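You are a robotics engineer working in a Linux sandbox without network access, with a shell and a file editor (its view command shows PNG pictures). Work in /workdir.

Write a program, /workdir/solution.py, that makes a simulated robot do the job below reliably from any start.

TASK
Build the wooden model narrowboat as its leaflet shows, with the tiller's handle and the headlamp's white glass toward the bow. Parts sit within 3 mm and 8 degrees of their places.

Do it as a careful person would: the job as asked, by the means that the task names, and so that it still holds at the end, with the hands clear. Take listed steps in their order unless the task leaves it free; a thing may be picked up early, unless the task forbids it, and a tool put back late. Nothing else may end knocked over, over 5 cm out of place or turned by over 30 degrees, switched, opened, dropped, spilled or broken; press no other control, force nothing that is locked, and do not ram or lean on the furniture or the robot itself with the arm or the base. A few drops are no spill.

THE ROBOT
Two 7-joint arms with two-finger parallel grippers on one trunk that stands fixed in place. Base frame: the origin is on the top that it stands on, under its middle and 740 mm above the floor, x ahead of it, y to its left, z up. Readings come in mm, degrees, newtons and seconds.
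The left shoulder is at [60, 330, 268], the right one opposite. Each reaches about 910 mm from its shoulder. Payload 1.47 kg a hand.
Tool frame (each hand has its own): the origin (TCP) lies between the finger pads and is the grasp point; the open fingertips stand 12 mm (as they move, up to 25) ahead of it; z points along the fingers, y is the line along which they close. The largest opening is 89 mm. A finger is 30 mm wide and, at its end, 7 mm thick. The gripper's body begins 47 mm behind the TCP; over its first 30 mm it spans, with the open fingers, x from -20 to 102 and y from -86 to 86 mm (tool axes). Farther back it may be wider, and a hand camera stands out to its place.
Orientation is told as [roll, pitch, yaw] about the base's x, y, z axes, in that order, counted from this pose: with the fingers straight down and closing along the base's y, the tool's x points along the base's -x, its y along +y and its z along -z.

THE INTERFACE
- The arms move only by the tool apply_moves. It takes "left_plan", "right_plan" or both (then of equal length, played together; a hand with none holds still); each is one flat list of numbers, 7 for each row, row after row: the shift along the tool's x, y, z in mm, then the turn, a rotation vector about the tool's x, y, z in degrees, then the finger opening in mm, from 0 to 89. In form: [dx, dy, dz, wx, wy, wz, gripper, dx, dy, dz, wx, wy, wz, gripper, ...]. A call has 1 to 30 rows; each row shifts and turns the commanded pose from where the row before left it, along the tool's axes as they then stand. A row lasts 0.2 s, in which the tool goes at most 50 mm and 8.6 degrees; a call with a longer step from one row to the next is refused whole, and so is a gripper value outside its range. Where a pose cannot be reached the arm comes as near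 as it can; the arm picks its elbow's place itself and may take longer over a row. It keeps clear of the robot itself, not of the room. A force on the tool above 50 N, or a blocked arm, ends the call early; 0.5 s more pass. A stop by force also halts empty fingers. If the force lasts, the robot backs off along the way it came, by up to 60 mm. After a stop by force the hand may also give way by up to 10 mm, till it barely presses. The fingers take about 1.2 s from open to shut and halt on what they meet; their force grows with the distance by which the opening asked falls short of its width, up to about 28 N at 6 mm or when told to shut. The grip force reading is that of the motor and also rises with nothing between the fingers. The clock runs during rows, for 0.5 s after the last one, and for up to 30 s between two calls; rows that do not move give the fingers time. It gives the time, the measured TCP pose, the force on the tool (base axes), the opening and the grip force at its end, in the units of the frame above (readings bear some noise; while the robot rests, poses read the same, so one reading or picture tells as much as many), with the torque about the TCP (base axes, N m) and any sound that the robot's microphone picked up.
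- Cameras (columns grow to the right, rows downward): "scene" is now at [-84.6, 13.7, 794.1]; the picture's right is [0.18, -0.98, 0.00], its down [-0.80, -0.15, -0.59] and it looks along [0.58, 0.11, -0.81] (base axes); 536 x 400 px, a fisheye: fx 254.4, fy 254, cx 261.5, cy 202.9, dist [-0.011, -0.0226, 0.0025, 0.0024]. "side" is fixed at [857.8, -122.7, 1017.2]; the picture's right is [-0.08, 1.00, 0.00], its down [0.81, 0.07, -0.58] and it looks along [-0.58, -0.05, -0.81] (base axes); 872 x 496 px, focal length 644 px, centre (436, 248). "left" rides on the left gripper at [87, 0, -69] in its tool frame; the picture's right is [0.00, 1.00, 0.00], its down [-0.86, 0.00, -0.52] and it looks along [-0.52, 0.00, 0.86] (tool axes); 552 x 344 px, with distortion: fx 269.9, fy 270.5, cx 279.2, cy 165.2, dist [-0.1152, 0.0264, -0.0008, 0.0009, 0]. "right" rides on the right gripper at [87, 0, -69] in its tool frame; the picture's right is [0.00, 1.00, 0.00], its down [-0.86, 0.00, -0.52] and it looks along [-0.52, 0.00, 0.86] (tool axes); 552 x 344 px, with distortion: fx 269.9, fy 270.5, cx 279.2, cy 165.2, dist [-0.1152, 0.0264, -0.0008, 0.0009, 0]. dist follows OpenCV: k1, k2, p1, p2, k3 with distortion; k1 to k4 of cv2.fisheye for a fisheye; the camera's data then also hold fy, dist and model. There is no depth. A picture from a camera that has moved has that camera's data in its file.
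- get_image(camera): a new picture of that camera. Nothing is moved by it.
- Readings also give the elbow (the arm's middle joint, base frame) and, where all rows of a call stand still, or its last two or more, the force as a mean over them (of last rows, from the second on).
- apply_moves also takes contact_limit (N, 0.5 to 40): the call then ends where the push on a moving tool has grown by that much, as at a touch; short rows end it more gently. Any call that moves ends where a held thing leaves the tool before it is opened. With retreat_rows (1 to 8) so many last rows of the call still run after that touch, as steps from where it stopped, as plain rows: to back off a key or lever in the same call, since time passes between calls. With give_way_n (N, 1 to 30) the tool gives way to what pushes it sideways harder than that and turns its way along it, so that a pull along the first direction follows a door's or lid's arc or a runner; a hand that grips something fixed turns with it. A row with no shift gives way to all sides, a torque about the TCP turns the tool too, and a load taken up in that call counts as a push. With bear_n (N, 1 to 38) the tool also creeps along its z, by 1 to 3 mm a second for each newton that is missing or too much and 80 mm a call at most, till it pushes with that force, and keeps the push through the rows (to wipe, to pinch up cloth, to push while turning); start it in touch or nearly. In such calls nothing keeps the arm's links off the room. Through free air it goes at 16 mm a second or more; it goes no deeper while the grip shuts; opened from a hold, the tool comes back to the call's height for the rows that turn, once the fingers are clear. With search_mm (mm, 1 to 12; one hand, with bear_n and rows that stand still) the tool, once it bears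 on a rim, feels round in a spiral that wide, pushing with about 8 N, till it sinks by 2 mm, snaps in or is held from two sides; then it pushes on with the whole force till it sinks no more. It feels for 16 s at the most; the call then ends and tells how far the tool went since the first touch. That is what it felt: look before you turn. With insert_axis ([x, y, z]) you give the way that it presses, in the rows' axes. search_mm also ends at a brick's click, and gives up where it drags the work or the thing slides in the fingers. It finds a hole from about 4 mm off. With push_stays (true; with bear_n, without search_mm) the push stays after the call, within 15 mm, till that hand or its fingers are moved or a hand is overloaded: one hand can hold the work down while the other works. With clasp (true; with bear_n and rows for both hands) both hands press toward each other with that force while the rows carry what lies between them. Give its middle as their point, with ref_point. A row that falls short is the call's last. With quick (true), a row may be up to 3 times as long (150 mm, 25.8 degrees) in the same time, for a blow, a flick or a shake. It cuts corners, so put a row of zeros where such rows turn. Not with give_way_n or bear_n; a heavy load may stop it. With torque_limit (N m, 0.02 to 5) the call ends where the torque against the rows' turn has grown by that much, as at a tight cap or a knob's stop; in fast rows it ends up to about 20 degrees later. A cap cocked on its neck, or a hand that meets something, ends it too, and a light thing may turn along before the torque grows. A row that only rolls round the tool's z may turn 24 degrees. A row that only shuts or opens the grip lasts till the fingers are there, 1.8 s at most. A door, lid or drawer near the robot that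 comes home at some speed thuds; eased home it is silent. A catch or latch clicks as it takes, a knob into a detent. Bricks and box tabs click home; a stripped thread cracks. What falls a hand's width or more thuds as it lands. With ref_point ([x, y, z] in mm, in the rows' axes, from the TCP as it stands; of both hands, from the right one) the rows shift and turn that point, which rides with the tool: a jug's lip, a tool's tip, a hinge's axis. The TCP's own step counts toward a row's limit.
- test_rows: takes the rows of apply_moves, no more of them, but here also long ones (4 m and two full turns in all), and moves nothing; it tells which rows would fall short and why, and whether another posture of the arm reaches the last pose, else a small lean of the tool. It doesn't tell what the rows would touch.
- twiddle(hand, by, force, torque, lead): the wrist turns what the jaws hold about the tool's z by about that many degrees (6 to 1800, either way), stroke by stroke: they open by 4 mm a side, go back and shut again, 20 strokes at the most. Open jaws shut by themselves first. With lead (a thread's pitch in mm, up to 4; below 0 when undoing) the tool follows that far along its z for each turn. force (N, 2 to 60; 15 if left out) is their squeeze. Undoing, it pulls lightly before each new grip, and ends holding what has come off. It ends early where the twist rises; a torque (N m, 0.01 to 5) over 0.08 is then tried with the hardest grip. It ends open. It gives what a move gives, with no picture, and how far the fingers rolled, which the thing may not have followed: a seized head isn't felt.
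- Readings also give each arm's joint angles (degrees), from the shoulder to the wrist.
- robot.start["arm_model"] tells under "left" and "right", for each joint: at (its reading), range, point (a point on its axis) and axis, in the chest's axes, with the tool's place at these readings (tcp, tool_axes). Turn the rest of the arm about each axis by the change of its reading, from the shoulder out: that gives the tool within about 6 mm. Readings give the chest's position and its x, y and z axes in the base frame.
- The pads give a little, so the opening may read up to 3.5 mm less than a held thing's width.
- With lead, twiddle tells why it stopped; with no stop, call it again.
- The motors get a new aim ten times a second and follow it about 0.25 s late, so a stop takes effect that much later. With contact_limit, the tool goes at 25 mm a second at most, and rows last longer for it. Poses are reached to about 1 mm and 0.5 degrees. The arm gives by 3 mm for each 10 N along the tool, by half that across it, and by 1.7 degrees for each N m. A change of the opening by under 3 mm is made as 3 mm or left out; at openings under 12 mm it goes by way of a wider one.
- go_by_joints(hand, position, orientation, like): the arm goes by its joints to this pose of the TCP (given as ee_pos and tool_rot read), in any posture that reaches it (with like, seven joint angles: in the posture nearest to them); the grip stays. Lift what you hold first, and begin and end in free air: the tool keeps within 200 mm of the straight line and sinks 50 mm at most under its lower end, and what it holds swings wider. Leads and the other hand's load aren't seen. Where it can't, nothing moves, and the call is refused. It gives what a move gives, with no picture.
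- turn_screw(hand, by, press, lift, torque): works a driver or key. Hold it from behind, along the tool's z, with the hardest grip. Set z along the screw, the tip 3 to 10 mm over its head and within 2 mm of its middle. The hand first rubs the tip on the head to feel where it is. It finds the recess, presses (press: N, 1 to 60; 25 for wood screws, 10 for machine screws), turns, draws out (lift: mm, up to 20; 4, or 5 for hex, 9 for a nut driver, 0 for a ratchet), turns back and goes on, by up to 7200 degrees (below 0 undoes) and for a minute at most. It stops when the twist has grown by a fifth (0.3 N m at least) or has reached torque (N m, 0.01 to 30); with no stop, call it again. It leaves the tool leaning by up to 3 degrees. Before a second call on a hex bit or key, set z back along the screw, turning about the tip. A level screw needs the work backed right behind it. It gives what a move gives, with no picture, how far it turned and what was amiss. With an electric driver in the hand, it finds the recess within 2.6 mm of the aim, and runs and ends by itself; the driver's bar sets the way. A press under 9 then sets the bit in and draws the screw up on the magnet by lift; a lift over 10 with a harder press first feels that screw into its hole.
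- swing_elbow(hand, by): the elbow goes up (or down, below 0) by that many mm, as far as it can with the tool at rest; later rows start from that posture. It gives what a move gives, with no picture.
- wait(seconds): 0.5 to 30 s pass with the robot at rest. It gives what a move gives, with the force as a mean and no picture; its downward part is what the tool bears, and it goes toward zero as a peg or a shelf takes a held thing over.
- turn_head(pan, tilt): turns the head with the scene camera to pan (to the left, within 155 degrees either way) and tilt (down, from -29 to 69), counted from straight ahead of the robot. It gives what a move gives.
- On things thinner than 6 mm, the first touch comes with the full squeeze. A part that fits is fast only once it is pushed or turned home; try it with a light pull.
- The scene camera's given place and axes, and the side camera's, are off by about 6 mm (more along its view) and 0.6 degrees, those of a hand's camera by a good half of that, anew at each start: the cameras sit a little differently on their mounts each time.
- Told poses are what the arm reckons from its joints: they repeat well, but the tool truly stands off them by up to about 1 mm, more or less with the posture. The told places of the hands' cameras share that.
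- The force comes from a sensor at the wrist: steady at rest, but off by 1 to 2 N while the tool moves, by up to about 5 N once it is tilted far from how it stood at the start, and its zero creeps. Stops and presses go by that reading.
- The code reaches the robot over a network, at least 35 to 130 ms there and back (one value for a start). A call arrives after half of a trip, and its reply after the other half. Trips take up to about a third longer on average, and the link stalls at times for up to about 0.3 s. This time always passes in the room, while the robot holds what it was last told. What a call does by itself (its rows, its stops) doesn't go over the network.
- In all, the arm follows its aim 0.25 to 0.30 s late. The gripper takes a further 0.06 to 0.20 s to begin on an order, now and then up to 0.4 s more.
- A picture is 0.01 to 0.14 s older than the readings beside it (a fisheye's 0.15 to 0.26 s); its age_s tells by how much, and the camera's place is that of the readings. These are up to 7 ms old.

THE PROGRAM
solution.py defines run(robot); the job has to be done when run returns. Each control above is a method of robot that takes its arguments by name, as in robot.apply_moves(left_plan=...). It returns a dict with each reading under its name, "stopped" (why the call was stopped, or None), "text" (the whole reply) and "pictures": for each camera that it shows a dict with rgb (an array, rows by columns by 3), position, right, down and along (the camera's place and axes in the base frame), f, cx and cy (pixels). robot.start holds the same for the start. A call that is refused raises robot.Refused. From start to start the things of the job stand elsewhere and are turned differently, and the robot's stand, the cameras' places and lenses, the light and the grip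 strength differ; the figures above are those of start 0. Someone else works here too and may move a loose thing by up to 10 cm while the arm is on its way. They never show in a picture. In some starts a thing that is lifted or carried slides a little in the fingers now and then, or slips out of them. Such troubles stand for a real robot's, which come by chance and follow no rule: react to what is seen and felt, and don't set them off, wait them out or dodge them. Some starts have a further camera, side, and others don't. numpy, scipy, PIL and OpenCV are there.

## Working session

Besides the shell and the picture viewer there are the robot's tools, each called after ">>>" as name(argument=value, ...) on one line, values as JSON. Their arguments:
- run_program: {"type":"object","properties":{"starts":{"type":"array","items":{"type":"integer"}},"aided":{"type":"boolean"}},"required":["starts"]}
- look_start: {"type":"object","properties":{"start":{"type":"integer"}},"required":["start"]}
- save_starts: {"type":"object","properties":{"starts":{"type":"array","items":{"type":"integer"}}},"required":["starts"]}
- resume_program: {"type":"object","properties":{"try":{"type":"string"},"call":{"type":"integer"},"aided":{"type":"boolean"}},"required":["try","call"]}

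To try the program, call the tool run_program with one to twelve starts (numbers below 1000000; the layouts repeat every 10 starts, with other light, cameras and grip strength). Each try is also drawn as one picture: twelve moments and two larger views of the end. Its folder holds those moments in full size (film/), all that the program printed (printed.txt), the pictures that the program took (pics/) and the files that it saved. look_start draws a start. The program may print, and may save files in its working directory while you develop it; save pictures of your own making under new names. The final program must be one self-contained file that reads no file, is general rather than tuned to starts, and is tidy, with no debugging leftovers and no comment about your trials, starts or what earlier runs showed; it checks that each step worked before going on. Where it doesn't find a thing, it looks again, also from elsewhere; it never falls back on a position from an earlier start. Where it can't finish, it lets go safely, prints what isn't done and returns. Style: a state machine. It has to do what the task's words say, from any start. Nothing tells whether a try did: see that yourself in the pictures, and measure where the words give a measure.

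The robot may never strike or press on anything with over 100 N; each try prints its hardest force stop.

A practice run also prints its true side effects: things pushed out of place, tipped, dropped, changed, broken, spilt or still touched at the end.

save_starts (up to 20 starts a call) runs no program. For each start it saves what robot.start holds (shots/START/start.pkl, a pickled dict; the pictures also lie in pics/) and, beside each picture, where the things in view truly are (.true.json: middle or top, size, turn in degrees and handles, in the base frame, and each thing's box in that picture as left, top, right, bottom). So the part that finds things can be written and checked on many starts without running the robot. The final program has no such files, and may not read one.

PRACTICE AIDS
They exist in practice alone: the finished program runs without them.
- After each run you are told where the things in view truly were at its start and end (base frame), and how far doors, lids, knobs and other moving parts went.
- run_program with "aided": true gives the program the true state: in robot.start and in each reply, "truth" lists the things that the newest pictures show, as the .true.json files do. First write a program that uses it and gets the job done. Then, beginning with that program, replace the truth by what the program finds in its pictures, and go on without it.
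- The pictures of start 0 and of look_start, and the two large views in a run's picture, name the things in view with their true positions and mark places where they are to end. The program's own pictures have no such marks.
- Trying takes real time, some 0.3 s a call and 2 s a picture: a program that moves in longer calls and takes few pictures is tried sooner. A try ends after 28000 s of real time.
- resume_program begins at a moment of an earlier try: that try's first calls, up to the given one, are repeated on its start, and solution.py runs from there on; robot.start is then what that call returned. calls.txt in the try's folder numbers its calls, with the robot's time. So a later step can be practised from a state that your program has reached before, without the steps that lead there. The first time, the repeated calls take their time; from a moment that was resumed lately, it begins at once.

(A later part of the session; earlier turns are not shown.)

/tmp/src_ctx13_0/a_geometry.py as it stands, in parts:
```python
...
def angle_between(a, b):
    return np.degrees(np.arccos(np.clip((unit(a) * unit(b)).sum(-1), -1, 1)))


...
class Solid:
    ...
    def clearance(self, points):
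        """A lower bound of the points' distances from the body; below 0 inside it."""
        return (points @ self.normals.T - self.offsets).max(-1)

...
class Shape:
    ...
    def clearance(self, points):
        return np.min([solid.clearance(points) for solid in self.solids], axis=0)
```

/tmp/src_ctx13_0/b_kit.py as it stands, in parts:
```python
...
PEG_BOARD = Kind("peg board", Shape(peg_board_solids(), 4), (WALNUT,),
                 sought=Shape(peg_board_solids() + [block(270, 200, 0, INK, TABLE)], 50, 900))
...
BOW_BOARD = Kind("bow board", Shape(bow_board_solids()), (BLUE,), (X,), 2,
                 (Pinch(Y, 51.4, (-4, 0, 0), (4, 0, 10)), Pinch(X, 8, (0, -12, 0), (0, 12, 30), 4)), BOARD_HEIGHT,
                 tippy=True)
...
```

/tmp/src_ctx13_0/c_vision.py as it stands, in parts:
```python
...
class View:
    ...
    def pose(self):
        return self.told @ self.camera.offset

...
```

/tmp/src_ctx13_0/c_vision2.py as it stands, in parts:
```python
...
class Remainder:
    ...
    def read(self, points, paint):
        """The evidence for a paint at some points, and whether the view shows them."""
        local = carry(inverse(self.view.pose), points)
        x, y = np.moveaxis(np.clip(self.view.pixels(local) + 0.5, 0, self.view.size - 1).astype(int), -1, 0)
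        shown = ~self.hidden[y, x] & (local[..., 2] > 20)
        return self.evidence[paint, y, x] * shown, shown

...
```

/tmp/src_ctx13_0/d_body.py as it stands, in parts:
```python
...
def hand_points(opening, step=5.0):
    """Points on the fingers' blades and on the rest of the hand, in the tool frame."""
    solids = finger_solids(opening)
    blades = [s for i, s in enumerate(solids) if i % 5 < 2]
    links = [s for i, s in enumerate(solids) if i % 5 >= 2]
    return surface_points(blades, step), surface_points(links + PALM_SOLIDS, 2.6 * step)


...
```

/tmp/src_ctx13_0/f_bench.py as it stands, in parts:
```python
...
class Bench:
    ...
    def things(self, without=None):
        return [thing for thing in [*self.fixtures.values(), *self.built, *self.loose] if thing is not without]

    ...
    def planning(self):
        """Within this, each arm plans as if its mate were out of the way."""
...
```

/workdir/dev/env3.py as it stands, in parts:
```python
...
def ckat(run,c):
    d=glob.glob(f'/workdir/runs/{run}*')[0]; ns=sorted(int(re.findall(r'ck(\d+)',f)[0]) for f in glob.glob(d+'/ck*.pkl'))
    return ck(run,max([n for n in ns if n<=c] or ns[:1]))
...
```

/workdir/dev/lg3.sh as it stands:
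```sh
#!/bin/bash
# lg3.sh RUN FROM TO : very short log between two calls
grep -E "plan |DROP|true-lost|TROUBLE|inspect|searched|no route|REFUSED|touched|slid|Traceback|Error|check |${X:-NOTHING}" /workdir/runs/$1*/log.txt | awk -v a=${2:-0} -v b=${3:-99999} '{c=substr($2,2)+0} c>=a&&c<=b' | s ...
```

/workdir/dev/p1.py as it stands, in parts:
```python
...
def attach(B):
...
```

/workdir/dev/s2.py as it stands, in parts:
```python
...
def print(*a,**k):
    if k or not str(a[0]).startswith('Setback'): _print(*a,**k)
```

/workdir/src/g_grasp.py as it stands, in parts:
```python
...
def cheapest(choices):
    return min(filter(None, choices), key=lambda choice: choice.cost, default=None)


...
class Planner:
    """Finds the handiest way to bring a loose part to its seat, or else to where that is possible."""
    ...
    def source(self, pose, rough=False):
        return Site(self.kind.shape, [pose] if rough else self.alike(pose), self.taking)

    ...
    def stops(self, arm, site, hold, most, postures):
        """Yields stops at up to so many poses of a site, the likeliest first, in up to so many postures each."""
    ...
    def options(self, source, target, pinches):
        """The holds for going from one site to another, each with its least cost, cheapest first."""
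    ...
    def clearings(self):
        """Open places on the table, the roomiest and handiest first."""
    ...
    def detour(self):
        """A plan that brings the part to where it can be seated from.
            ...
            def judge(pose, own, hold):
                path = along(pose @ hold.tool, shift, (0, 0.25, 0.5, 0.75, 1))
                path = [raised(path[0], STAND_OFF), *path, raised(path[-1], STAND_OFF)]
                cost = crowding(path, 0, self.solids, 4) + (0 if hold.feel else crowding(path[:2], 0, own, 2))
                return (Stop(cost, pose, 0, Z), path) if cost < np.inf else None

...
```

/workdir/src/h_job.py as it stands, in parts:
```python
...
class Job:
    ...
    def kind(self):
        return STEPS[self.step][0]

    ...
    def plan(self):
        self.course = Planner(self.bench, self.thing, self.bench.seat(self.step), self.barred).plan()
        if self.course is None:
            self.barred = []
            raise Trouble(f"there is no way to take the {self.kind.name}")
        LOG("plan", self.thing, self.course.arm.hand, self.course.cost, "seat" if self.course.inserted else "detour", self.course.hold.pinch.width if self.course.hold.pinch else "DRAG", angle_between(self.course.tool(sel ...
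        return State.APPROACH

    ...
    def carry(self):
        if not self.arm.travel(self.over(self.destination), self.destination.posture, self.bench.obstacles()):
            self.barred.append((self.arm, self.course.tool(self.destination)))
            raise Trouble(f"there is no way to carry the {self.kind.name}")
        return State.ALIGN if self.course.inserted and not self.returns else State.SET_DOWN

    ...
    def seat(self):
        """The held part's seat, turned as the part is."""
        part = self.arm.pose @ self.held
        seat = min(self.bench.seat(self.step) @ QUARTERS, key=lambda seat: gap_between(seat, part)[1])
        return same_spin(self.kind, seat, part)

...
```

```bash
cd /workdir && cat src/e_motion.py | sed -n 30,260p
```

```text
def ball_gaps(a, radii_a, b, radii_b):
    """For each row, the least gap between balls a and balls b."""
    squares = (a * a).sum(-1)[:, :, None] + (b * b).sum(-1)[:, None] - 2 * a @ b.transpose(0, 2, 1)
    return (np.sqrt(np.maximum(squares, 0)) - np.reshape(radii_a, (-1, 1)) - radii_b).min((1, 2))


def tool_pose(position, roll_pitch_yaw):
    return frame(position, Rotation.from_euler("xyz", roll_pitch_yaw, degrees=True).as_matrix() @ FINGERS_DOWN)


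def between(a, b, share):
    return frame(a[:3, 3] + share * (b[:3, 3] - a[:3, 3]),
                 (a @ turn(share * rotvec_of(inverse(a) @ b)))[:3, :3])


class Arm:
    """One arm: its readings, its straight moves, and its planned moves through the room."""

    def __init__(self, robot, hand, readings):
        self.robot, self.hand, self.readings = robot, hand, readings
        self.chain = Chain(robot.start, hand)
        self.mate = None
        self.side = 1 if hand == "left" else -1
        self.park_pose = self.chain.forward(PARK_JOINTS)[0][0]
        self.column = np.array([(*self.chain.points[0, :2], height) for height in range(10, 211, 50)])
        self.taken_as_parked = False
        self.aim = self.pose
        self.grip = WIDEST
        self.load = ()
        self.random = np.random.default_rng(1)

    def reading(self, name):
        return np.array(self.readings[f"{self.hand}_{name}"], float)

    @property
    def pose(self):
        return tool_pose(self.reading("ee_pos"), self.reading("tool_rot"))

    @property
    def joints(self):
        return self.reading("joint angles")

    @property
    def opening(self):
        return float(self.reading("opening"))

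    @property
    def force(self):
        return self.reading("contact_force")

    @property
    def outline(self):
        return hand_outline(self.opening, self.load)

    def bulk(self):
        """Balls that fill the arm and its hand as they stand."""
        tools, centres = self.chain.balls(PARK_JOINTS if self.taken_as_parked else self.joints)
        hand = carry(tools[0], [(0, 45, -65), (0, -45, -65), (0, 35, -10), (0, -35, -10), (0, 0, -115), (85, 0, -80)])
        return np.vstack([centres[0], hand, self.column]), np.r_[Chain.RADII, 45, 45, 36, 36, 55, 30, [50] * 5]

    # -- what is possible

    def link_room(self, joints, solids, outline):
        """For rows of joint angles, the links' room from the things, and the arm's room from the robot."""
        tools, balls = self.chain.balls(joints)
        hand = outline @ tools[:, :3, :3].transpose(0, 2, 1) + tools[:, None, :3, 3]
        radii, upper, fore, wrist = Chain.RADII, Chain.UPPER_ARM, Chain.FOREARM, Chain.WRIST
        outer = slice(fore.start, None)
        mate, mate_radii = self.mate.bulk()
        flanks = 8.0 * (abs(outline[:, 1]) > 45)  # the robot keeps a wider berth round the fingers' linkage
        gaps = [(clearance(solids + TRUNK, balls[:, outer], FAR + 50) - radii[outer]).min(1),
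                clearance(TRUNK, hand, table=-np.inf).min(1),
                ball_gaps(balls, radii, mate[None], mate_radii) - 26,
                ball_gaps(hand, flanks, mate[None], mate_radii) - 22,
                ball_gaps(balls[:, wrist], radii[wrist], balls[:, upper], radii[upper]) - 23,
                ball_gaps(hand, 0, balls[:, :wrist.start], radii[:wrist.start]) - 22,
                ball_gaps(balls[:, wrist], radii[wrist], self.column[None], 50) - 18,
                ball_gaps(hand, flanks, self.column[None], 50) - 24]
        return np.min(gaps, axis=0)

    def margins(self, joints, solids, outline):
        """For rows of joint angles: the links' room, the room round the hand and its load, and their height."""
        tools = self.chain.forward(joints)[0]
        points = outline @ tools[:, :3, :3].transpose(0, 2, 1) + tools[:, None, :3, 3]
        return np.c_[self.link_room(joints, solids, outline), clearance(solids, points).min(1), points[..., 2].min(1)]

    def strains(self, tools):
        """A quick guess of how awkward each of some tool poses is."""
        x, y = (tools[:, :2, 3] - self.column[0, :2]).T
        seeds = np.tile([0.0, 0, 0, 110, 0, 70, 0], (len(tools), 1))
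        seeds[:, 0] = self.chain.mirror * np.degrees(np.arctan2(y, x))
        joints, good = self.chain.solve(tools, seeds, np.zeros(len(tools)), 18)
        room = self.link_room(joints, [], hand_outline(40))
        return self.chain.awkwardness(joints) + 100 * ~good + 2 * np.clip(15 - room, 0, 60)

    def postures(self, poses, solids, opening=None):
        """Good postures at the first of some poses from which the others are reached too, best first."""
        near, outline = self.joints, self.outline if opening is None else hand_outline(opening)
        seeds = np.vstack([near, self.chain.seeds])
        for elbows in (np.zeros(len(seeds)), np.resize([50.0, -50.0, 25.0, -25.0], len(seeds))):
            first, good = self.chain.solve(poses[0], seeds, elbows)
            first = first[good]
            first = first[np.unique(np.round(first / 6), axis=0, return_index=True)[1]]
            joints, cost = first, 0.05 * abs(first - near).sum(1)
            for pose in poses:
                if not len(first):
                    break
                joints, good = self.chain.solve(pose, joints, rounds=6)
                room = self.link_room(joints, solids, outline)
                good &= room > 5
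                cost = cost + (self.chain.awkwardness(joints) + 4 * np.clip(22 - room, 0, None)) / len(poses)
                first, joints, cost = first[good], joints[good], cost[good]
            if len(first):
                return sorted(zip(cost, first), key=lambda pair: pair[0])
        return []

    def can_slide(self, goal, solids):
        """Whether the straight way to a pose is within reach and clear."""
        poses = np.array([between(self.pose, goal, share) for share in (0.33, 0.66, 1)])
        joints, good = self.chain.solve(poses, np.tile(self.joints, (3, 1)), rounds=8)
        need = np.minimum((4, 12, 12), self.margins(self.joints, solids, self.outline) - 1)
        return good.all() and (self.margins(joints, solids, self.outline) > need).all()

    # -- moves

    def _call(self, control, **arguments):
        reply = control(**arguments)
        self.readings.update(reply)
        return reply["stopped"]

    def rows_to(self, goal, pace):
        shift, rotvec = goal[:3, 3] - self.aim[:3, 3], rotvec_of(inverse(self.aim) @ goal)
        count = int(min(30, max(np.linalg.norm(shift) / pace, np.linalg.norm(rotvec) / 6) + 1))
        return [[*(between(self.aim, goal, k / count)[:3, :3].T @ shift / count), *(rotvec / count), self.grip]
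                for k in range(count)]

    def play(self, rows, **options):
        plan = [float(number) for row in rows for number in row]
        return self._call(self.robot.apply_moves, **{f"{self.hand}_plan": plan}, **options)

    def slide(self, goal, pace=25.0, **options):
        """Goes straight to a pose. Returns why it stopped short, or None."""
        return self._follow(self.rows_to(goal, pace), goal, **options)

    def _follow(self, rows, goal, **options):
        stopped = self.play(rows, **options)
        miss, twist = gap_between(goal, self.pose)
        self.aim = self.pose if stopped or miss > 2 or twist > 2 else goal
        return stopped or (FELL_SHORT if miss > 7 or twist > 4 else None)

    def settle(self, goal):
        """Works off most of what is left between the measured pose and `goal`."""
        miss, twist = gap_between(goal, self.pose, (0, 0, 25))
        if miss > 0.5 or twist > 0.4:
            self.aim = between(goal, self.pose, 0.7)
            self.slide(goal)

    def relax(self, free):
        """Takes back a push that is left over; `free` is what the force reads with no push."""
        axes, push = self.pose[:3, :3], self.force - free
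        self.aim = frame(-axes @ (push @ axes * GIVE)) @ self.pose
        if np.linalg.norm(push) > 3:
            self.slide(self.pose)

    def rest(self, seconds=0.5):
        self._call(self.robot.wait, seconds=seconds)

        self.grip = float(np.clip(opening, 0, WIDEST))
        self.play([[0, 0, 0, 0, 0, 0, self.grip]])

    def _leg(self, goal, posture):
        angles = Rotation.from_matrix(goal[:3, :3] @ FINGERS_DOWN).as_euler("xyz", degrees=True)
        stopped = self._call(self.robot.go_by_joints, hand=self.hand, position=goal[:3, 3].tolist(),
                             orientation=angles.tolist(), like=posture.tolist())
        self.aim = self.pose if stopped else goal
        if stopped:
            raise Trouble(f"the {self.hand} arm was stopped on its way: {stopped}")

    def _hurry(self, route, wariness):
        for end in route:
            count = int((abs(end - self.joints) / LONGEST_LEG).max() * (1 + wariness / 12)) + 1
            for step in np.linspace(self.joints, end, count + 1)[1:]:
                self._leg(self.chain.forward(step)[0][0], step)

    def _glide(self, steps):
        """Goes through close-set postures, a row for each. Rows leave the elbow free, so it is set right at times."""
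        for some in np.array_split(steps, len(steps) // 8 + 1):
            poses = self.chain.forward(some)[0]
            moves = [inverse(a) @ b for a, b in zip([self.aim, *poses], poses)]
            stopped = self._follow([[*move[:3, 3], *rotvec_of(move), self.grip] for move in moves], poses[-1])
            if stopped and stopped != FELL_SHORT:
                raise Trouble(f"the {self.hand} arm was stopped on its way: {stopped}")
            if abs(self.joints - some[-1]).max() > 6 or gap_between(poses[-1], self.pose)[0] > 3:
                self._leg(poses[-1], some[-1])

    def travel(self, goal, posture, solids):
        """Goes to `goal`, in about that posture; with a load, slowly and low. Returns whether there was a way."""
        posture = self.chain.solve(goal, posture, rounds=8)[0][0]
        for wariness in (0, 12):
            router = Router(self, self.joints, posture, solids, self.outline, wariness)
            route = router.route()
            if route is None:
                LOG("no route", self.hand, self.joints, posture, self.margins(np.array([self.joints, posture]), solids, self.outline))
                return False
            with contextlib.suppress(self.robot.Refused):
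                if len(self.load):
                    self._glide(router.draped(route)[1:])
                else:
                    self._hurry(route, wariness)
                return gap_between(goal, self.pose)[0] < 5
        return False

    def go(self, goal, solids):
        """Goes to a pose in the free, in any good posture."""
        return any(self.travel(goal, posture, solids) for _, posture in self.postures([goal], solids)[:3])


class Router:
    """Finds postures that lead an arm clear of everything to a goal, by growing a tree of ways from each end."""

    SWEEP = np.array([1, 1, 0.7, 0.8, 0.5, 0.5, 0.3])  # how much each joint moves the hand
    SPREAD = np.array([25, 20, 15, 20, 30, 20, 40])

    def __init__(self, arm, start, goal, solids, outline, wariness=0):
        self.arm, self.ends = arm, np.array([start, goal])
        self.margins = functools.partial(arm.margins, solids=solids, outline=outline)
        self.at_ends = self.margins(self.ends)
        self.wanted = np.array([14.0 + wariness, 22, CRUISE])
```

```bash
cd /workdir && awk '{c=substr($2,2)+0} c>=636&&c<=790' runs/038_start241/log.txt | grep -v -E "shown" | sed -E 's/^ *[0-9]+ //; s/; the commanded.*//' | cut -c1-150; dev/lg3.sh 038_start240 560 975
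```

```text
c636 boat 0.70 761 <203.09 79.12 0.16 | -0.12 0.05 -90.18>
c636 examine tiller 1 0.65 (1.05 1.16)
c636 check [0.07 1.20 1.57] (2.02 0.80)
c636 == CHOOSE tiller t=1090
c636 == CHOOSE tiller t=1090
c636 == PLAN bow board t=1090
c636 plan bow board@[206.70 -379.20 32.10]t1m0.83 right 85.68 seat 8 30.00 29.89
c636 == APPROACH bow board t=1090
c642 == GRASP bow board t=1108
c644 sight 0.95 [206.91 -379.13 32.87] (0.77 0.71)
c648 sight 0.88 [206.79 -379.14 33.41] (0.55 1.30)
c649 shut 8.00 8 [0.60 0.00 0.00]
c650 == CARRY bow board t=1118
c664 == ALIGN bow board t=1139
c666 held 0.52 [-2.12 -1.04 -2.04] [-0.01 -0.19 0.02] 
c666 boat 0.70 614 <204.13 78.76 0.55 | 0.14 -0.35 -89.89>
c668   stopped apply_moves stopped in row 7 (right hand): the force on the tool changed by as much as was asked
c668 TROUBLE a move of the right hand ended early: stopped in row 7 (right hand): the force on the tool changed by as much as was asked
c668 == RECOVER bow board t=1144
c670 == CARRY bow board t=1147
c685 == SET_DOWN bow board t=1172
c687 held 0.68 [-1.21 -0.72 -1.15] [-0.08 -0.01 0.02] 
c689   stopped apply_moves stopped in row 5 (right hand): the force on the tool changed by as much as was asked
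c689 == RELEASE bow board t=1177
c691 == CHECK bow board t=1180
c691 == CHOOSE bow board t=1180
c691 == SEARCH bow board t=1180
c708 boat 0.94 104 <205.34 80.33 0.31 | 0.05 -0.01 -89.52>
c708 == TAKE_STOCK bow board t=1216
c718 inspect [204.61 -388.05 28.90] bow board 3 bow board@[205.20 -378.90 31.10]t1m0.70
c718 stock 15 (bow board@[205.20 -378.90 31.10]t1m0.70) missing ()
c718 == CHOOSE bow board t=1238
c718 == PLAN bow board t=1238
c718 plan bow board@[205.20 -378.90 31.10]t1m0.70 right 24.64 detour DRAG 30.00 30.00
c718 == APPROACH bow board t=1238
c729 == DRAG bow board t=1280
c731   stopped apply_moves stopped in row 11 (right hand): the force on the tool changed by as much as was asked
c734 == CHOOSE bow board t=1291
c734 == SEARCH bow board t=1291
c742 boat 0.79 307 <204.29 79.36 0.72 | -0.16 -0.13 -89.76>
c742 == TAKE_STOCK bow board t=1309
c751 inspect [203.08 -371.32 28.90] bow board 3 bow board@[202.70 -379.60 32.40]t1m0.81
c751 stock 15 (bow board@[202.70 -379.60 32.40]t1m0.81) missing ()
c751 == CHOOSE bow board t=1330
c751 == PLAN bow board t=1330
c751 plan bow board@[202.70 -379.60 32.40]t1m0.81 right 87.99 seat 8 30.00 30.02
c751 == APPROACH bow board t=1330
c755 == GRASP bow board t=1349
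c757 sight 0.94 [202.63 -380.18 32.81] (0.70 0.64)
c761 sight 0.88 [202.58 -380.14 33.28] (0.47 1.78)
c762 shut 8.00 8 [0.50 0.20 0.30]
c763 == CARRY bow board t=1358
c774 == ALIGN bow board t=1375
c776 held 0.79 [-0.65 -0.66 -0.58] [0.43 0.84 0.01] 
c776 boat 0.70 591 <204.36 78.66 0.58 | -0.14 -0.15 -89.87>
c780 held 0.75 [-0.55 -0.57 -0.50] [0.51 0.77 -0.12] 
c780 boat 0.72 1108 <204.31 78.80 0.79 | -0.22 -0.22 -89.86>
c780 == INSERT bow board t=1381
c782 after settle [-0.19 0.77 11.77] 0.49
c783   stopped apply_moves stopped in row 11 (right hand): the force on the tool changed by as much as was asked
c783 descended [-0.15 0.27 0.17] [0.10 -0.10 1.00]
c783 == RELEASE bow board t=1386
c785 == CHECK bow board t=1390
c787 boat 0.85 475 <204.44 78.70 0.25 | -0.12 -0.21 -89.86>
c787 examine bow board 1 0.84 (0.55 0.83)
c787 check [-0.47 -0.11 0.74] (0.91 1.06)
c787 == CHOOSE bow board t=1391
c787 == CHOOSE bow board t=1391
c787 == PLAN headlamp t=1391
c787 plan headlamp@[109.90 -40.30 18.80]t1m0.84 right 24.90 seat 15.80 0.00 0.22
c787 == APPROACH headlamp t=1391
c574 searched [4.3 -0.0 -2.0] [-0.9 0.4 1.1]
c578 check [1.8 0.7 -1.5] (2.2 5.5)
c578 plan ring@[177 -457 5.0]t2m0.8 right 77 seat 33 30 29
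c590 TROUBLE right hand was stopped as it rose: stopped in row 5 (right hand): left tool
c611 inspect [179 -459 12] ring 3 ring@[176 -457 5.4]t2m0.8
c611 plan ring@[176 -457 5.4]t2m0.8 right 79 seat 33 30 30
c650 check [-1.0 0.5 -0.3] (1.2 2.1)
c650 plan tiller@[381 -345 6.6]t90m0.7 right 148 detour 12 15 15
c682 check [552 153 -35] (584 130)
c682 plan tiller@[464 -419 7.0]t87m0.0 right 73 seat 12 60 30
c727 searched [1.2 0.2 3.9] [1.2 -1.6 5.5]
c766 inspect [268 79 12] tiller 3 tiller@[271 79 18]t90m0.6
c766 plan tiller@[271 79 18]t90m0.6 right 166 detour 12 15 15
c796 check [-83 156 -34] (182 171)
c796 plan tiller@[316 193 18]t92m0.0 right 125 seat 12 60 30
c828 check [-0.2 -0.1 0.1] (21 179)
c828 plan tiller@[170 107 62]t0m0.0 right 11 seat 12 0.0 0.2
c858 check [-0.0 -0.0 -0.2] (0.2 0.9)
c858 plan bow board@[257 -500 31]t0m0.7 right 48 seat 51 15 14
c888 held 0.6 [-1.6 0.2 6.3] [-0.1 -3.3 -0.1] slid
c896 searched [-3.6 -1.1 -3.7] [0.6 -0.4 1.2]
c912 check [-0.8 -0.3 -0.2] (0.9 0.6)
c912 plan headlamp@[171 -316 19]t0m0.7 left 76 seat 16 15 15
c948 check [-0.2 0.0 0.9] (0.9 1.5)
```

```bash
cd /workdir && awk '{c=substr($2,2)+0} c>=682&&c<=770' runs/038_start240/log.txt | sed -E 's/^ *[0-9]+ //; s/; the commanded.*//' | cut -c1-150 | awk '/shown/{printf " %s",$3; next} {printf "\n%s",$0}'; awk '{c=substr($2,2)+0} c>=664&&c<=668' runs/038_start241/log.txt | grep shown; cat dev/ov.py
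```

```text
c682 examine tiller 1 0.86 (0.72 2.38) o096
c682 check [552.17 153.10 -35.87] (584.72 130.59)
c682 == CHOOSE tiller t=1195
c682 == PLAN tiller t=1195
c682 plan tiller@[464.80 -419.50 7.00]t87m0.00 right 73.61 seat 12 60.00 30.02
c682 == APPROACH tiller t=1195
c685 == GRASP tiller t=1201
c687 sight 0.84 [464.72 -419.37 6.34] (0.40 0.88) o097
c691 sight 0.68 [464.91 -419.65 6.90] (0.65 0.43) o098
c692 shut 13.10 12 [0.00 -0.10 -0.20]
c693 == CARRY tiller t=1210
c717 == ALIGN tiller t=1256
c719 held 0.28 [0.34 0.45 0.32] [0.18 -0.39 0.02]  o099
c719 boat 0.58 749 <210.01 -71.76 -0.42 | -0.22 0.21 -77.27> o100
c723 held 0.09 [0.28 0.54 0.26] [0.29 -1.21 -0.04]  o101
c723 boat 0.63 1357 <210.14 -71.42 -0.16 | -0.00 0.21 -77.41> o102
c723 == INSERT tiller t=1262
c725 after settle [-0.47 -0.17 12.29] 0.17
c726   stopped apply_moves stopped in row 5 (right hand): the force on the tool changed by as much as was asked
c726 descended [-0.25 0.73 11.13] [0.20 -0.20 -2.70]
c727   text right joints allow a turn about the tool's z of: [150.0, -260.0] / the right tool went since the first touch: [0.0, -1.3, -7.1]
c727 searched [1.20 0.25 3.98] [1.20 -1.60 5.50]
c729 pushed [0.37 3.41 1.06] [3.40 -2.40 15.00]
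c730 == RELEASE tiller t=1288
c732 == CHECK tiller t=1291
c734 boat 0.62 814 <209.98 -71.59 -0.41 | -0.08 0.12 -77.24> o103
c734 examine tiller 1 0.00 (2.73 3.98) o104
c746 boat 0.65 2134 <210.66 -71.27 0.44 | -0.53 0.41 -77.13> o105
c746 examine tiller 3 0.00 (1.62 4.13) o106
c746 == CHOOSE tiller t=1310
c746 == SEARCH tiller t=1310
c752 boat 0.74 1400 <211.23 -70.91 0.26 | -0.12 0.07 -77.28> o107
c752 == TAKE_STOCK tiller t=1322
c766 inspect [268.45 79.44 12.00] tiller 3 tiller@[271.80 79.80 18.10]t90m0.64
c766 stock 15 (tiller@[271.80 79.80 18.10]t90m0.64) missing ()
c766 == CHOOSE tiller t=1344
c766 == PLAN tiller t=1344
c766 plan tiller@[271.80 79.80 18.10]t90m0.64 right 166.21 detour 12 15.00 15.00
c766 == APPROACH tiller t=1344
c770 == GRASP tiller t=1365 1052 c666   shown o095
 1053 c666   shown o096
"""ov.py RUN n n n ... -> v/a.png ; CROP=x0,y0,x1,y1 (in 3x px) W=cols"""
import sys,glob,cv2,os,numpy as np
d=glob.glob(f'/workdir/runs/{sys.argv[1]}*')[0]; ims=[]
x0,y0,x1,y1=map(int,os.environ.get('CROP','0,0,1656,1032').split(',')); cols=int(os.environ.get('W',2))
for n in sys.argv[2:]:
    f=glob.glob(f'{d}/o{int(n):03d}_*')[0]; im=cv2.imread(f)[y0:y1,x0:x1]; s=min(1,1500/cols/im.shape[1])
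    im=cv2.resize(im,None,fx=s,fy=s,interpolation=cv2.INTER_AREA); cv2.putText(im,os.path.basename(f)[1:-4],(4,16),0,.55,(0,255,255),2); ims.append(im)
ims+=[0*ims[0]]*(-len(ims)%cols)
cv2.imwrite('/workdir/v/a.png',np.vstack([np.hstack(ims[k:k+cols]) for k in range(0,len(ims),cols)]))
```

```bash
cd /workdir && python dev/ov.py 038_start240 97 98 99 101 104 106
```

```text
(no output)
```

View /workdir/v/a.png

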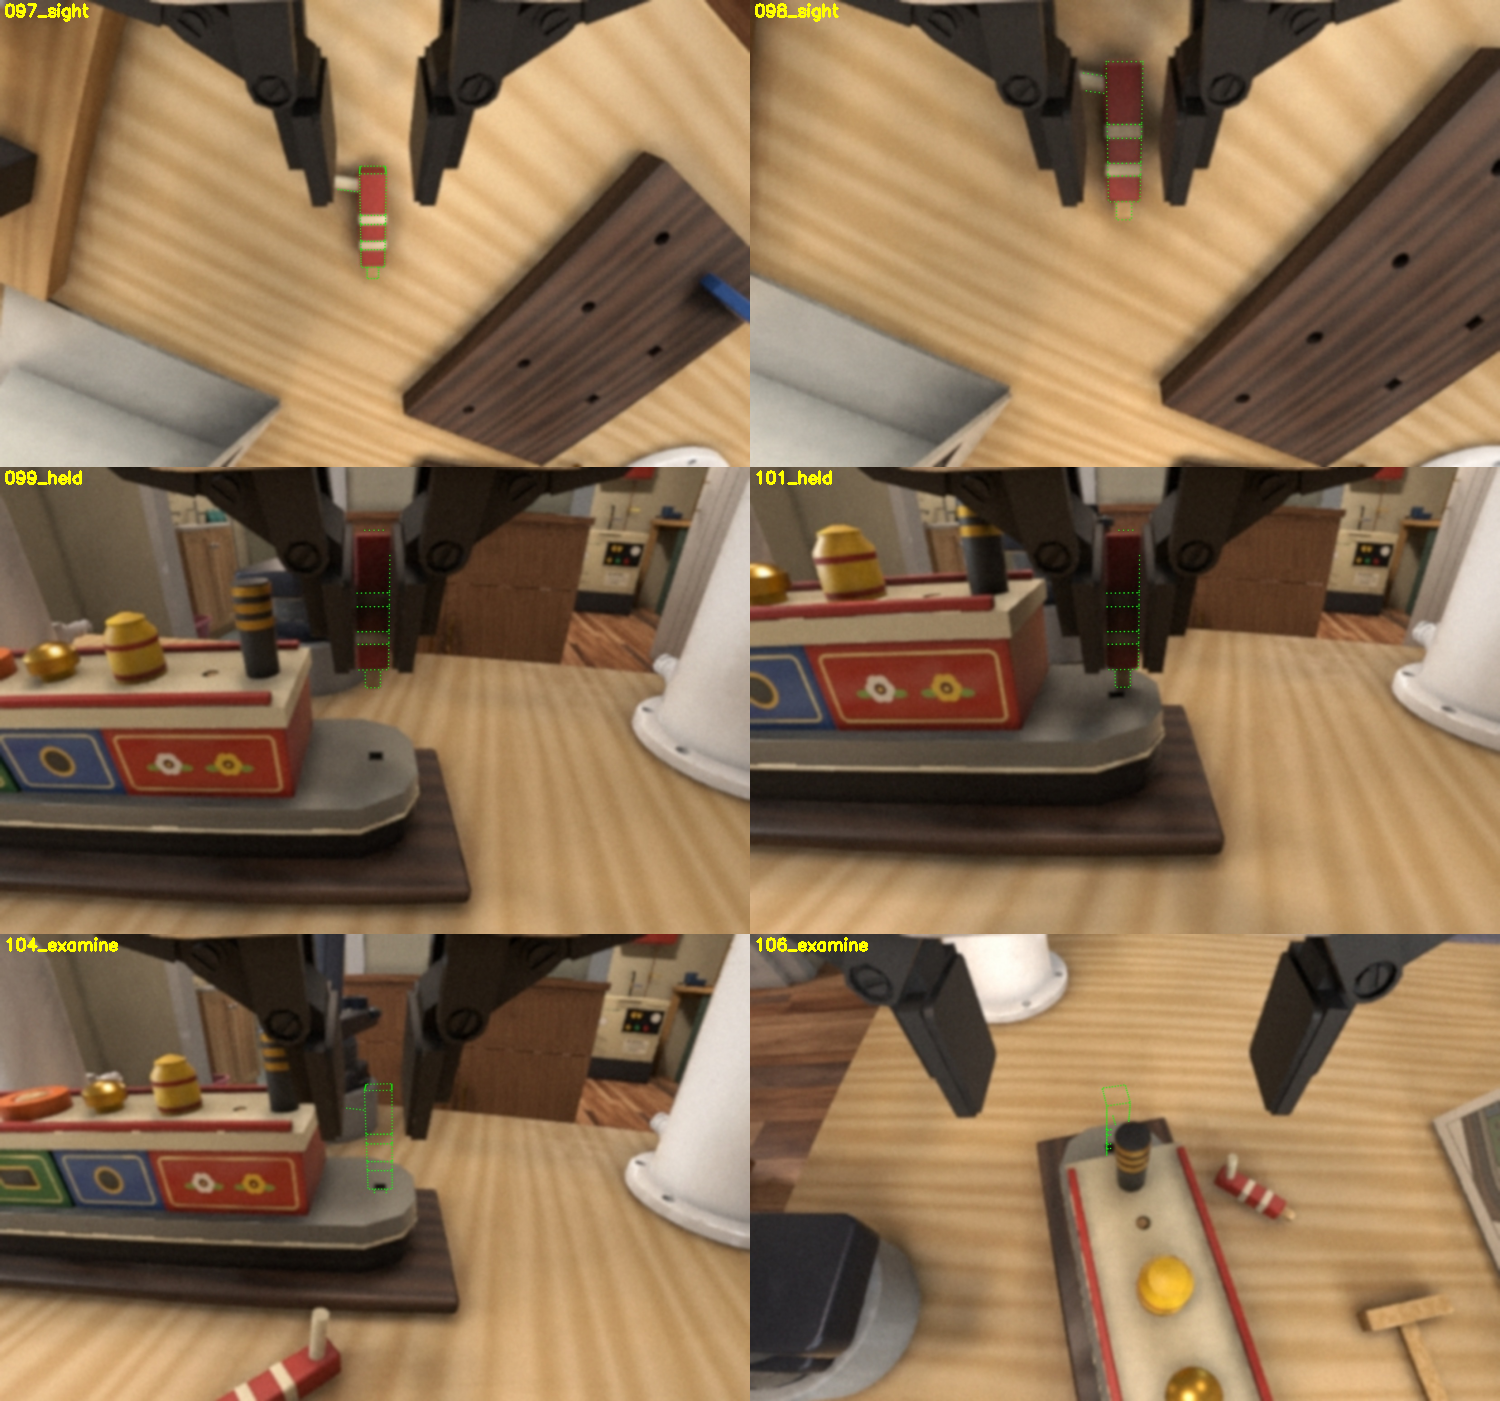

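```bash
cd /workdir && cat dev/d2.py dev/env3.py; grep -n "def rested" -B1 -A14 src/*.py | cut -d- -f3- ; grep -n "def off_rest" -A10 src/*.py | cut -d- -f3-; ls runs/038_start241/ck7*
```

```text
"""d2.py RUN:CALL ... replans the current step of a checkpoint offline"""
import sys; A=sys.argv[1:]; sys.argv=sys.argv[:1]; __name__='x'
exec(open('/workdir/dev/p1.py').read())
exec(open('/workdir/dev/env3.py').read().split('\n',1)[1])
for a in A:
    run,c,*name=a.split(':'); J=ckat(run,int(c)); B=J.bench; attach(B); B.loose+=[J.thing]*(J.thing is not None and J.thing not in B.loose)
    step=next(s for s in range(12) if name[0] in STEPS[s][0].name and s not in B.seated) if name else J.open_steps()[0]; th=next(t for t in B.loose if t.kind is STEPS[step][0]); out=[]
    print(a,th.kind.name,th.centre,'hull',carry(inverse(B.hull.pose),th.centre),'axis',th.pose[:3,2]@B.hull.pose[:3,:3])
    for k in range(6):
        r,txt=do(B,th,step); out.append(txt)
        if r in (None,True): break
        th=r
    print('  ','|'.join(out),flush=True)
exec(open('/workdir/dev/env.py').read())
import json,types,re
from PIL import Image
class Rb:
    Refused=Exception
def ck(run,n=None):
    d=glob.glob(f'/workdir/runs/{run}*')[0]
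    if n is None: n=min(int(re.findall(r'ck(\d+)',f)[0]) for f in glob.glob(d+'/ck*.pkl'))
    K={k.name:k for k in PARTS+FIXTURES}
    class U(pickle.Unpickler):
        def persistent_load(s,p): return Rb() if p[0]=='robot' else K[p[1]] if p[0]=='kind' else State[p[1]] if p[0]=='state' else globals()[p[1]]
    return U(open(f'{d}/ck{n}.pkl','rb')).load()[0]
def LOG(*a): pass
SHOW=LOG
def picnames(run):
    return sorted((f[:-4] for f in glob.glob(f'/workdir/runs/{run}*/pics/*.png') if re.search(r'_(left|right).png',f) and '/000_' not in f and os.path.exists(f[:-4]+'.json')),key=lambda n:int(os.path.basename(n).split("_")[0]))
def load(name,job,opening=89):
    p=json.load(open(name+'.json')); p['rgb']=np.array(Image.open(name+'.png').convert('RGB'))
    arm=job.bench.arms[name.endswith('right')]
    return View(p,job.bench.cameras[arm],opening)
def truth(layout):
    T=[]
    for f in glob.glob(f'/workdir/shots/{layout}/pics/*.true.json')+glob.glob(f'/workdir/shots/{10+layout}/pics/*.true.json'):
        for t in json.load(open(f))['things']:
            t.pop('box',None)
            if t not in T: T.append(t)
    return T
def before(run,c,n):
    d=glob.glob(f'/workdir/runs/{run}*')[0]; c-=sum(1 for l in open(d+'/log.txt') if 'REFUSED' in l and int(l.split()[1][1:])<=c)
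    k=sum(1 for l in open(d+'/calls.txt') if 'get_image' in l and int(l.split()[0])<=c)
    return picnames(run)[max(k-n,0):k]
def ckat(run,c):
    d=glob.glob(f'/workdir/runs/{run}*')[0]; ns=sorted(int(re.findall(r'ck(\d+)',f)[0]) for f in glob.glob(d+'/ck*.pkl'))
    return ck(run,max([n for n in ns if n<=c] or ns[:1]))
def show(V,things,pad=45,scale=4):
    ims=[]
    for v in V:
        im=draw(v,[(t.kind.shape,t.pose) for t in things],scale,False)[::-1,::-1]; c=v.pixels(carry(inverse(v.pose),things[0].centre)); a=np.clip(c-pad,0,v.size-2*pad).astype(int)*scale
        ims.append(im[a[1]:a[1]+2*pad*scale,a[0]:a[0]+2*pad*scale][::-1,::-1])
    return np.hstack(ims)

src/c_vision2.py:45:def rested(kind, pose):
    """The pose, set square on the side that it nearly rests on and on the table that it nearly touches."""
    if np.linalg.norm(off_rest(kind, pose)) < 7:
        pose = nudge(pose, np.r_[0, 0, 0, off_rest(kind, pose)], kind.shape.centre)
    grounded = kind.grounded(pose)
    return grounded if pose[2, 3] - grounded[2, 3] < 2.5 else pose


def solids_of(things):
    """The solids of the things that can hide a part; none is sought behind the leaflet."""
    return [solid for thing in things if thing.kind is not LEAFLET for solid in thing.solids]


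def cover(view, outlines):
    """The pixels within the convex outlines of some sets of points, and just round them."""
src/c_vision2.py:39:def off_rest(kind, pose):
    """The turn that sets a part square on the side that it comes nearest to resting on."""
    ups = np.array([carry(spin, rest[2, :3]) for rest in kind.rests for spin in kind.turns]) @ pose[:3, :3].T
    return rotvec_of(swing(ups[ups[:, 2].argmax()], Z))


def rested(kind, pose):
    """The pose, set square on the side that it nearly rests on and on the table that it nearly touches."""
    if np.linalg.norm(off_rest(kind, pose)) < 7:
        pose = nudge(pose, np.r_[0, 0, 0, off_rest(kind, pose)], kind.shape.centre)
    grounded = kind.grounded(pose)
runs/038_start241/ck718.pkl
runs/038_start241/ck734.pkl
runs/038_start241/ck751.pkl
runs/038_start241/ck774.pkl
runs/038_start241/ck780.pkl
runs/038_start241/ck787.pkl
```

```bash
cd /workdir && cat > /tmp/d.py <<'EOF'
import sys; sys.argv=sys.argv[:1]; __name__='x'
exec(open('/workdir/dev/p1.py').read())
exec(open('/workdir/dev/env3.py').read().split('\n',1)[1])
J=ckat('038_start241',718); B=J.bench; attach(B); step=10; th=next(t for t in B.loose if t.kind is BOW_BOARD)
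print(th.pose.round(2),J.barred,[ (t.kind.name,t.centre.round()) for t in B.things()], B.fixtures[PEG_BOARD].pose.round(2))
pl=Planner(B,th,B.seat(step),[])
with B.planning():
    src=pl.source(pl.pose); opts=pl.options(src,pl.seat,BOW_BOARD.pinches)
    print(pl.pose.round(2),len(opts),sum(bool(src.judge(0,h)) for _,h in opts))
    for c,h in opts[:8]:
        tool=pl.pose@h.tool; print(round(c),h.pinch.width,tool[:3,3].round(1),round(angle_between(tool[:3,2],-Z)),[round(clearance(s,carry(tool,hand_points(round(h.pinch.width+8))[0]),9).min(),1) for s in (pl.solids,th.solids)])
    print(pl.plan())
EOF
python /tmp/d.py 2>&1 | cut -c1-400 | head -50
```

```text
[[   0.05   -1.     -0.03  205.58]
 [   1.      0.05    0.   -378.88]
 [   0.     -0.03    1.     15.61]
 [   0.      0.      0.      1.  ]] [] [('hull', array([205.,  80.,  26.])), ('peg board', array([ 244., -304.,    9.])), ('leaflet', array([468., 127., 133.])), ('red cabin', array([204., 185.,  63.])), ('blue cabin', array([205., 124.,  59.])), ('green cabin', array([206.,  39.,  63.])), ('roof', array([205., 100.,  85.])), ('chimney', array([204., 207., 100.])), ('water can', array([205., 155.,
 [  -1.     -0.04    0.   -304.2 ]
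 [   0.      0.      1.      1.02]
 [   0.      0.      0.      1.  ]]
[[   0.05   -1.     -0.    205.19]
 [   1.      0.05   -0.   -378.88]
 [   0.      0.      1.     15.61]
 [   0.      0.      0.      1.  ]] 96 52
27 51.4 [ 205.2 -378.9   40.5] 0 [np.float64(2.4), np.float64(3.5)]
27 51.4 [ 205.2 -378.9   40.5] 0 [np.float64(2.4), np.float64(3.5)]
28 8 [ 205.2 -378.9   44.9] 0 [np.float64(2.9), np.float64(3.9)]
28 8 [ 205.2 -378.9   44.9] 0 [np.float64(2.9), np.float64(3.9)]
31 8 [ 201.7 -378.7   47.6] 15 [np.float64(2.7), np.float64(3.9)]
31 8 [ 208.7 -379.    47.6] 15 [np.float64(2.6), np.float64(3.9)]
34 51.4 [ 205.4 -374.6   43.4] 15 [np.float64(2.1), np.float64(3.5)]
34 51.4 [ 205.  -383.1   43.4] 15 [np.float64(2.1), np.float64(3.5)]
Plan(cost=np.float64(24.584818811550516), arm=<x.Arm object at 0x7f6366355090>, hold=Hold(flaw=0, pinch=None, tool=array([[-0.47,  0.84, -0.27, -0.59],
       [ 0.73,  0.54,  0.42,  1.65],
       [ 0.5 , -0.  , -0.87, 68.51],
       [ 0.  ,  0.  ,  0.  ,  1.  ]]), feel=8), take=Stop(cost=np.float64(24.584818811550516), pose=array([[   0.05,   -1.  ,   -0.  ,  205.19],
       [   1.  ,    0.05,   -0.  , -378.88],
       [   0.  ,    0.  ,    1.  ,   15.61],
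       [   0.  ,    0.  ,    0.  ,    1.  ]]), opening=0, way=array([0., 0., 1.]), posture=array([  2.33, -37.53,  -0.24, 164.55, -13.86,  80.33, 157.84])), leave=Stop(cost=np.float64(24.584818811550516), pose=array([[   0.05,   -1.  ,   -0.  ,  166.64],
       [   1.  ,    0.05,   -0.  , -389.56],
       [   0.  ,    0.  ,    1.  ,   15.61],
       [   0.  ,    0.  ,    0.  ,    1.  ]]), opening=0, way=array([0., 0., 1.]), posture=array([  2.33, -37.53,  -0.24, 164.55, -13.86,  80.33, 157.84])), inserted=False)
```

```bash
cd /workdir && cat >> /tmp/d.py <<'EOF'
    print('----')
    for c,h in opts:
        tk=[a.hand[0] for a in B.arms if cheapest(pl.stops(a,src,h,2,1))]; lv=[a.hand[0] for a in B.arms if cheapest(pl.stops(a,pl.seat,h,2,1))]
        tool=pl.pose@h.tool
        if tk or lv: print(round(c),h.pinch.width,tool[:3,2].round(1),tool[:3,0].round(0),tool[2,3].round(),'take',*tk,'leave',*lv,'judge',bool(src.judge(0,h)))
    print('det',pl.detour())
    print(list(pl.clearings()))
EOF
python /tmp/d.py 2>&1 | cut -c1-200 | sed -n '/----/,$p' | awk 'NR<=14 || /take [lr]/ || /det|array/' | head -60
```

```text
----
27 51.4 [-0.  0. -1.] [-0. -1. -0.] 41.0 take leave l r judge True
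27 51.4 [-0.  0. -1.] [0. 1. 0.] 41.0 take leave l r judge True
34 51.4 [ 0.   0.3 -1. ] [0. 1. 0.] 43.0 take leave l r judge True
34 51.4 [-0.  -0.3 -1. ] [-0. -1.  0.] 43.0 take leave l r judge True
37 8 [-0.5  0.  -0.9] [-1.  0.  0.] 49.0 take r leave judge True
41 51.4 [-0.  0. -1.] [-0. -1. -0.] 41.0 take leave l r judge True
41 51.4 [-0.  0. -1.] [0. 1. 0.] 41.0 take leave l r judge True
41 51.4 [-0.  0. -1.] [-0. -1. -0.] 41.0 take leave l r judge True
41 51.4 [-0.  0. -1.] [0. 1. 0.] 41.0 take leave l r judge True
42 51.4 [ 0.   0.5 -0.9] [0. 1. 0.] 45.0 take r leave judge True
46 8 [ 0.  0. -1.] [-1.  0.  0.] 55.0 take leave l r judge False
46 8 [ 0.  0. -1.] [ 1. -0. -0.] 55.0 take leave l r judge True
48 8 [-0.3  0.  -1. ] [ 1. -0. -0.] 48.0 take r leave judge True
50 51.4 [ 0.   0.3 -1. ] [-0. -1. -0.] 43.0 take leave l r judge True
50 51.4 [-0.  -0.3 -1. ] [ 0.  1. -0.] 43.0 take leave l r judge True
52 51.4 [ 0.   0.3 -1. ] [0. 1. 0.] 43.0 take leave l r judge False
52 51.4 [-0.  -0.3 -1. ] [-0. -1.  0.] 43.0 take leave l r judge False
52 8 [-0.5  0.  -0.9] [-1.  0.  0.] 49.0 take r leave judge True
53 8 [-0.5  0.  -0.9] [-1.  0.  0.] 49.0 take r leave judge True
56 8 [ 0.5 -0.  -0.9] [ 1. -0.  0.] 57.0 take leave l r judge False
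56 8 [-0.5  0.  -0.9] [-1.  0.  0.] 57.0 take r leave judge True
56 8 [-0.9  0.  -0.5] [-0.  0.  1.] 45.0 take r leave judge True
58 51.4 [ 0.   0.3 -1. ] [0. 1. 0.] 44.0 take leave l r judge True
58 51.4 [-0.  -0.3 -1. ] [-0. -1.  0.] 44.0 take leave l r judge True
59 51.4 [ 0.   0.9 -0.5] [0. 0. 1.] 42.0 take leave l judge False
60 51.4 [-0.  -0.9 -0.5] [-0. -0.  1.] 42.0 take leave l judge False
61 8 [-0.7  0.  -0.7] [-1.  0.  1.] 48.0 take r leave judge True
63 8 [-0.3  0.  -1. ] [ 1. -0. -0.] 48.0 take r leave judge True
64 8 [-0.3  0.  -1. ] [ 1. -0. -0.] 48.0 take r leave judge True
66 8 [-0.3  0.  -1. ] [ 1. -0. -0.] 57.0 take r leave judge True
67 51.4 [ 0.   0.5 -0.9] [0. 1. 0.] 44.0 take leave l r judge False
67 51.4 [-0.  -0.5 -0.9] [-0. -1.  0.] 44.0 take leave l r judge False
68 51.4 [ 0.   0.3 -1. ] [-0. -1. -0.] 43.0 take leave l r judge False
68 51.4 [-0.  -0.3 -1. ] [ 0.  1. -0.] 43.0 take leave l r judge False
69 51.4 [ 0.   1.  -0.3] [0. 0. 1.] 38.0 take r leave judge True
72 8 [-0.5  0.  -0.9] [ 1. -0. -0.] 49.0 take r leave judge True
72 8 [-0.9  0.  -0.5] [-0.  0.  1.] 45.0 take r leave judge True
72 8 [-0.9  0.  -0.5] [-0.  0.  1.] 47.0 take r leave judge True
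72 8 [-0.9  0.  -0.5] [-0.  0.  1.] 46.0 take r leave judge True
74 51.4 [ 0.   0.3 -1. ] [-0. -1. -0.] 44.0 take leave l r judge True
74 51.4 [-0.  -0.3 -1. ] [ 0.  1. -0.] 44.0 take leave l r judge True
77 51.4 [ 0.   0.5 -0.9] [-0. -1. -0.] 45.0 take r leave judge True
86 8 [-0.5  0.  -0.9] [ 1. -0. -0.] 49.0 take r leave judge True
87 8 [-0.5  0.  -0.9] [ 1. -0. -0.] 49.0 take r leave judge True
88 8 [-1.   0.  -0.3] [-0.  0.  1.] 40.0 take r leave judge True
91 8 [ 0.5 -0.  -0.9] [-1.  0. -0.] 57.0 take leave l r judge False
91 8 [-0.5  0.  -0.9] [ 1. -0. -0.] 57.0 take r leave judge True
101 51.4 [ 0.   0.5 -0.9] [-0. -1. -0.] 44.0 take leave l r judge False
101 51.4 [-0.  -0.5 -0.9] [ 0.  1. -0.] 44.0 take leave l r judge False
det None
[array([ 420.  , -289.49,    0.  ]), array([ 405.  , -169.49,    0.  ]), array([285.  , 415.51,   0.  ]), array([315.  , -94.49,   0.  ])]
```

```bash
cd /workdir && sed -n 1,78p src/d_body.py; grep -n -E "^ *66[4-9] " runs/038_start241/calls.txt | cut -c1-420; python dev/ov.py 038_start241 95 96
```

```text
# ---------------------------------------------------------------- the robot's body

HANDS = ("left", "right")
WIDEST = 89.0
PAD_HALF_WIDTH, PAD_LENGTH = 15.0, 38.0
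CAMERA_PLACE, CAMERA_AXIS = np.array([87.0, 0, -69]), unit([-0.52, 0, 0.855])


def tip_reach(opening):
    """How far the fingertips stand ahead of the TCP: they swing on 55 mm links."""
    return np.sqrt(55.0 ** 2 - (opening / 2 - 9.0) ** 2) - 30.0


def slab(xs, ys, z):
    return [(xs[0], ys[0], z), (xs[1], ys[0], z), (xs[1], ys[1], z), (xs[0], ys[1], z)]


@functools.cache
def finger_solids(opening):
    gap, tip, flare, solids = opening / 2, tip_reach(opening), min(52, 57 - 0.17 * opening), []
    for side in (-1, 1):
        def out(a, b):
            return side * (gap + a), side * (gap + b)

        solids += [box((-15, 15), out(0, 7), (tip - 42, tip), BLACK),
                   box((-9, 9), out(0, 13.5), (tip - 42, tip - 10), BLACK),
                   Solid(slab((-16, 16), out(0, 17), tip - 39), slab((-16, 16), out(-8, 26), tip - 72), BLACK),
                   Solid(slab((-8, 8), out(5, 20), tip - 46), slab((-8, 8), out(5, flare), tip - 66), BLACK),
                   box((-8, 8), out(5, flare), (tip - 92, tip - 66), BLACK)]
    return solids


PALM_SOLIDS = [Solid(slab((-21, 21), (-51, 51), -47), slab((-36, 36), (-49, 49), -150), WHITE),
               box((70, 106), (-15, 15), (-100, -60), BLACK), box((38, 85), (-7, 7), (-128, -88), BLACK),
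               box((-55, -28), (-17, 17), (-115, -79), BLACK)]


def surface_points(solids, step):
    """Points on the faces of four-cornered solids, about `step` apart."""
    points = []
    for solid in solids:
        low, high = solid.low, solid.high
        spans = np.linalg.norm([low[1] - low[0], low[3] - low[0], high[0] - low[0]], axis=1)
        shares = np.stack(np.meshgrid(*[np.linspace(0, 1, int(s / step) + 2) for s in spans]), -1).reshape(-1, 3)
        u, v, w = np.hsplit(shares[((shares == 0) | (shares == 1)).any(1)], 3)
        a, b = (ring[0] + u * (ring[1] - ring[0]) + v * (ring[3] - ring[0]) for ring in (low, high))
        points.append(a + w * (b - a))
    return np.vstack(points)


@functools.cache
def hand_points(opening, step=5.0):
    """Points on the fingers' blades and on the rest of the hand, in the tool frame."""
    solids = finger_solids(opening)
    blades = [s for i, s in enumerate(solids) if i % 5 < 2]
    links = [s for i, s in enumerate(solids) if i % 5 >= 2]
    return surface_points(blades, step), surface_points(links + PALM_SOLIDS, 2.6 * step)


def hand_outline(opening, load=()):
    """A few points that stand for the hand and what it carries, in the tool frame."""
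    return np.vstack([*hand_points(round(opening), 14.0), np.reshape(load, (-1, 3))])


def trunk_solids():
    """The arms' columns with their plugs, and the post that carries the head."""
    post = Solid(slab((-18, 18), (-18, 18), 100), slab((-145, -105), (-18, 18), 760), BLACK)
    solids = rod(50, 0, 80, GREY) + [box((-125, 72), (-32, 32), (78, 108), BLACK), post,
                                     box((-170, -40), (-60, 60), (720, 900), BLACK)]
    for y in (-330, 330):
        column = rod(64, 0, 14, WHITE) + rod(47, 14, 270, WHITE) + [box((-110, 0), (-30, 30), (0, 55), WHITE)]
        solids += moved(column, frame((60, y, 0)))
    return solids


TRUNK = trunk_solids()
664:664 1140.5 s wait
665:665 1140.5 s get_image
666:666 1141.8 s apply_moves
667:667 1144.1 s apply_moves
668:668 1146.2 s wait
669:669 1147.4 s apply_moves
```

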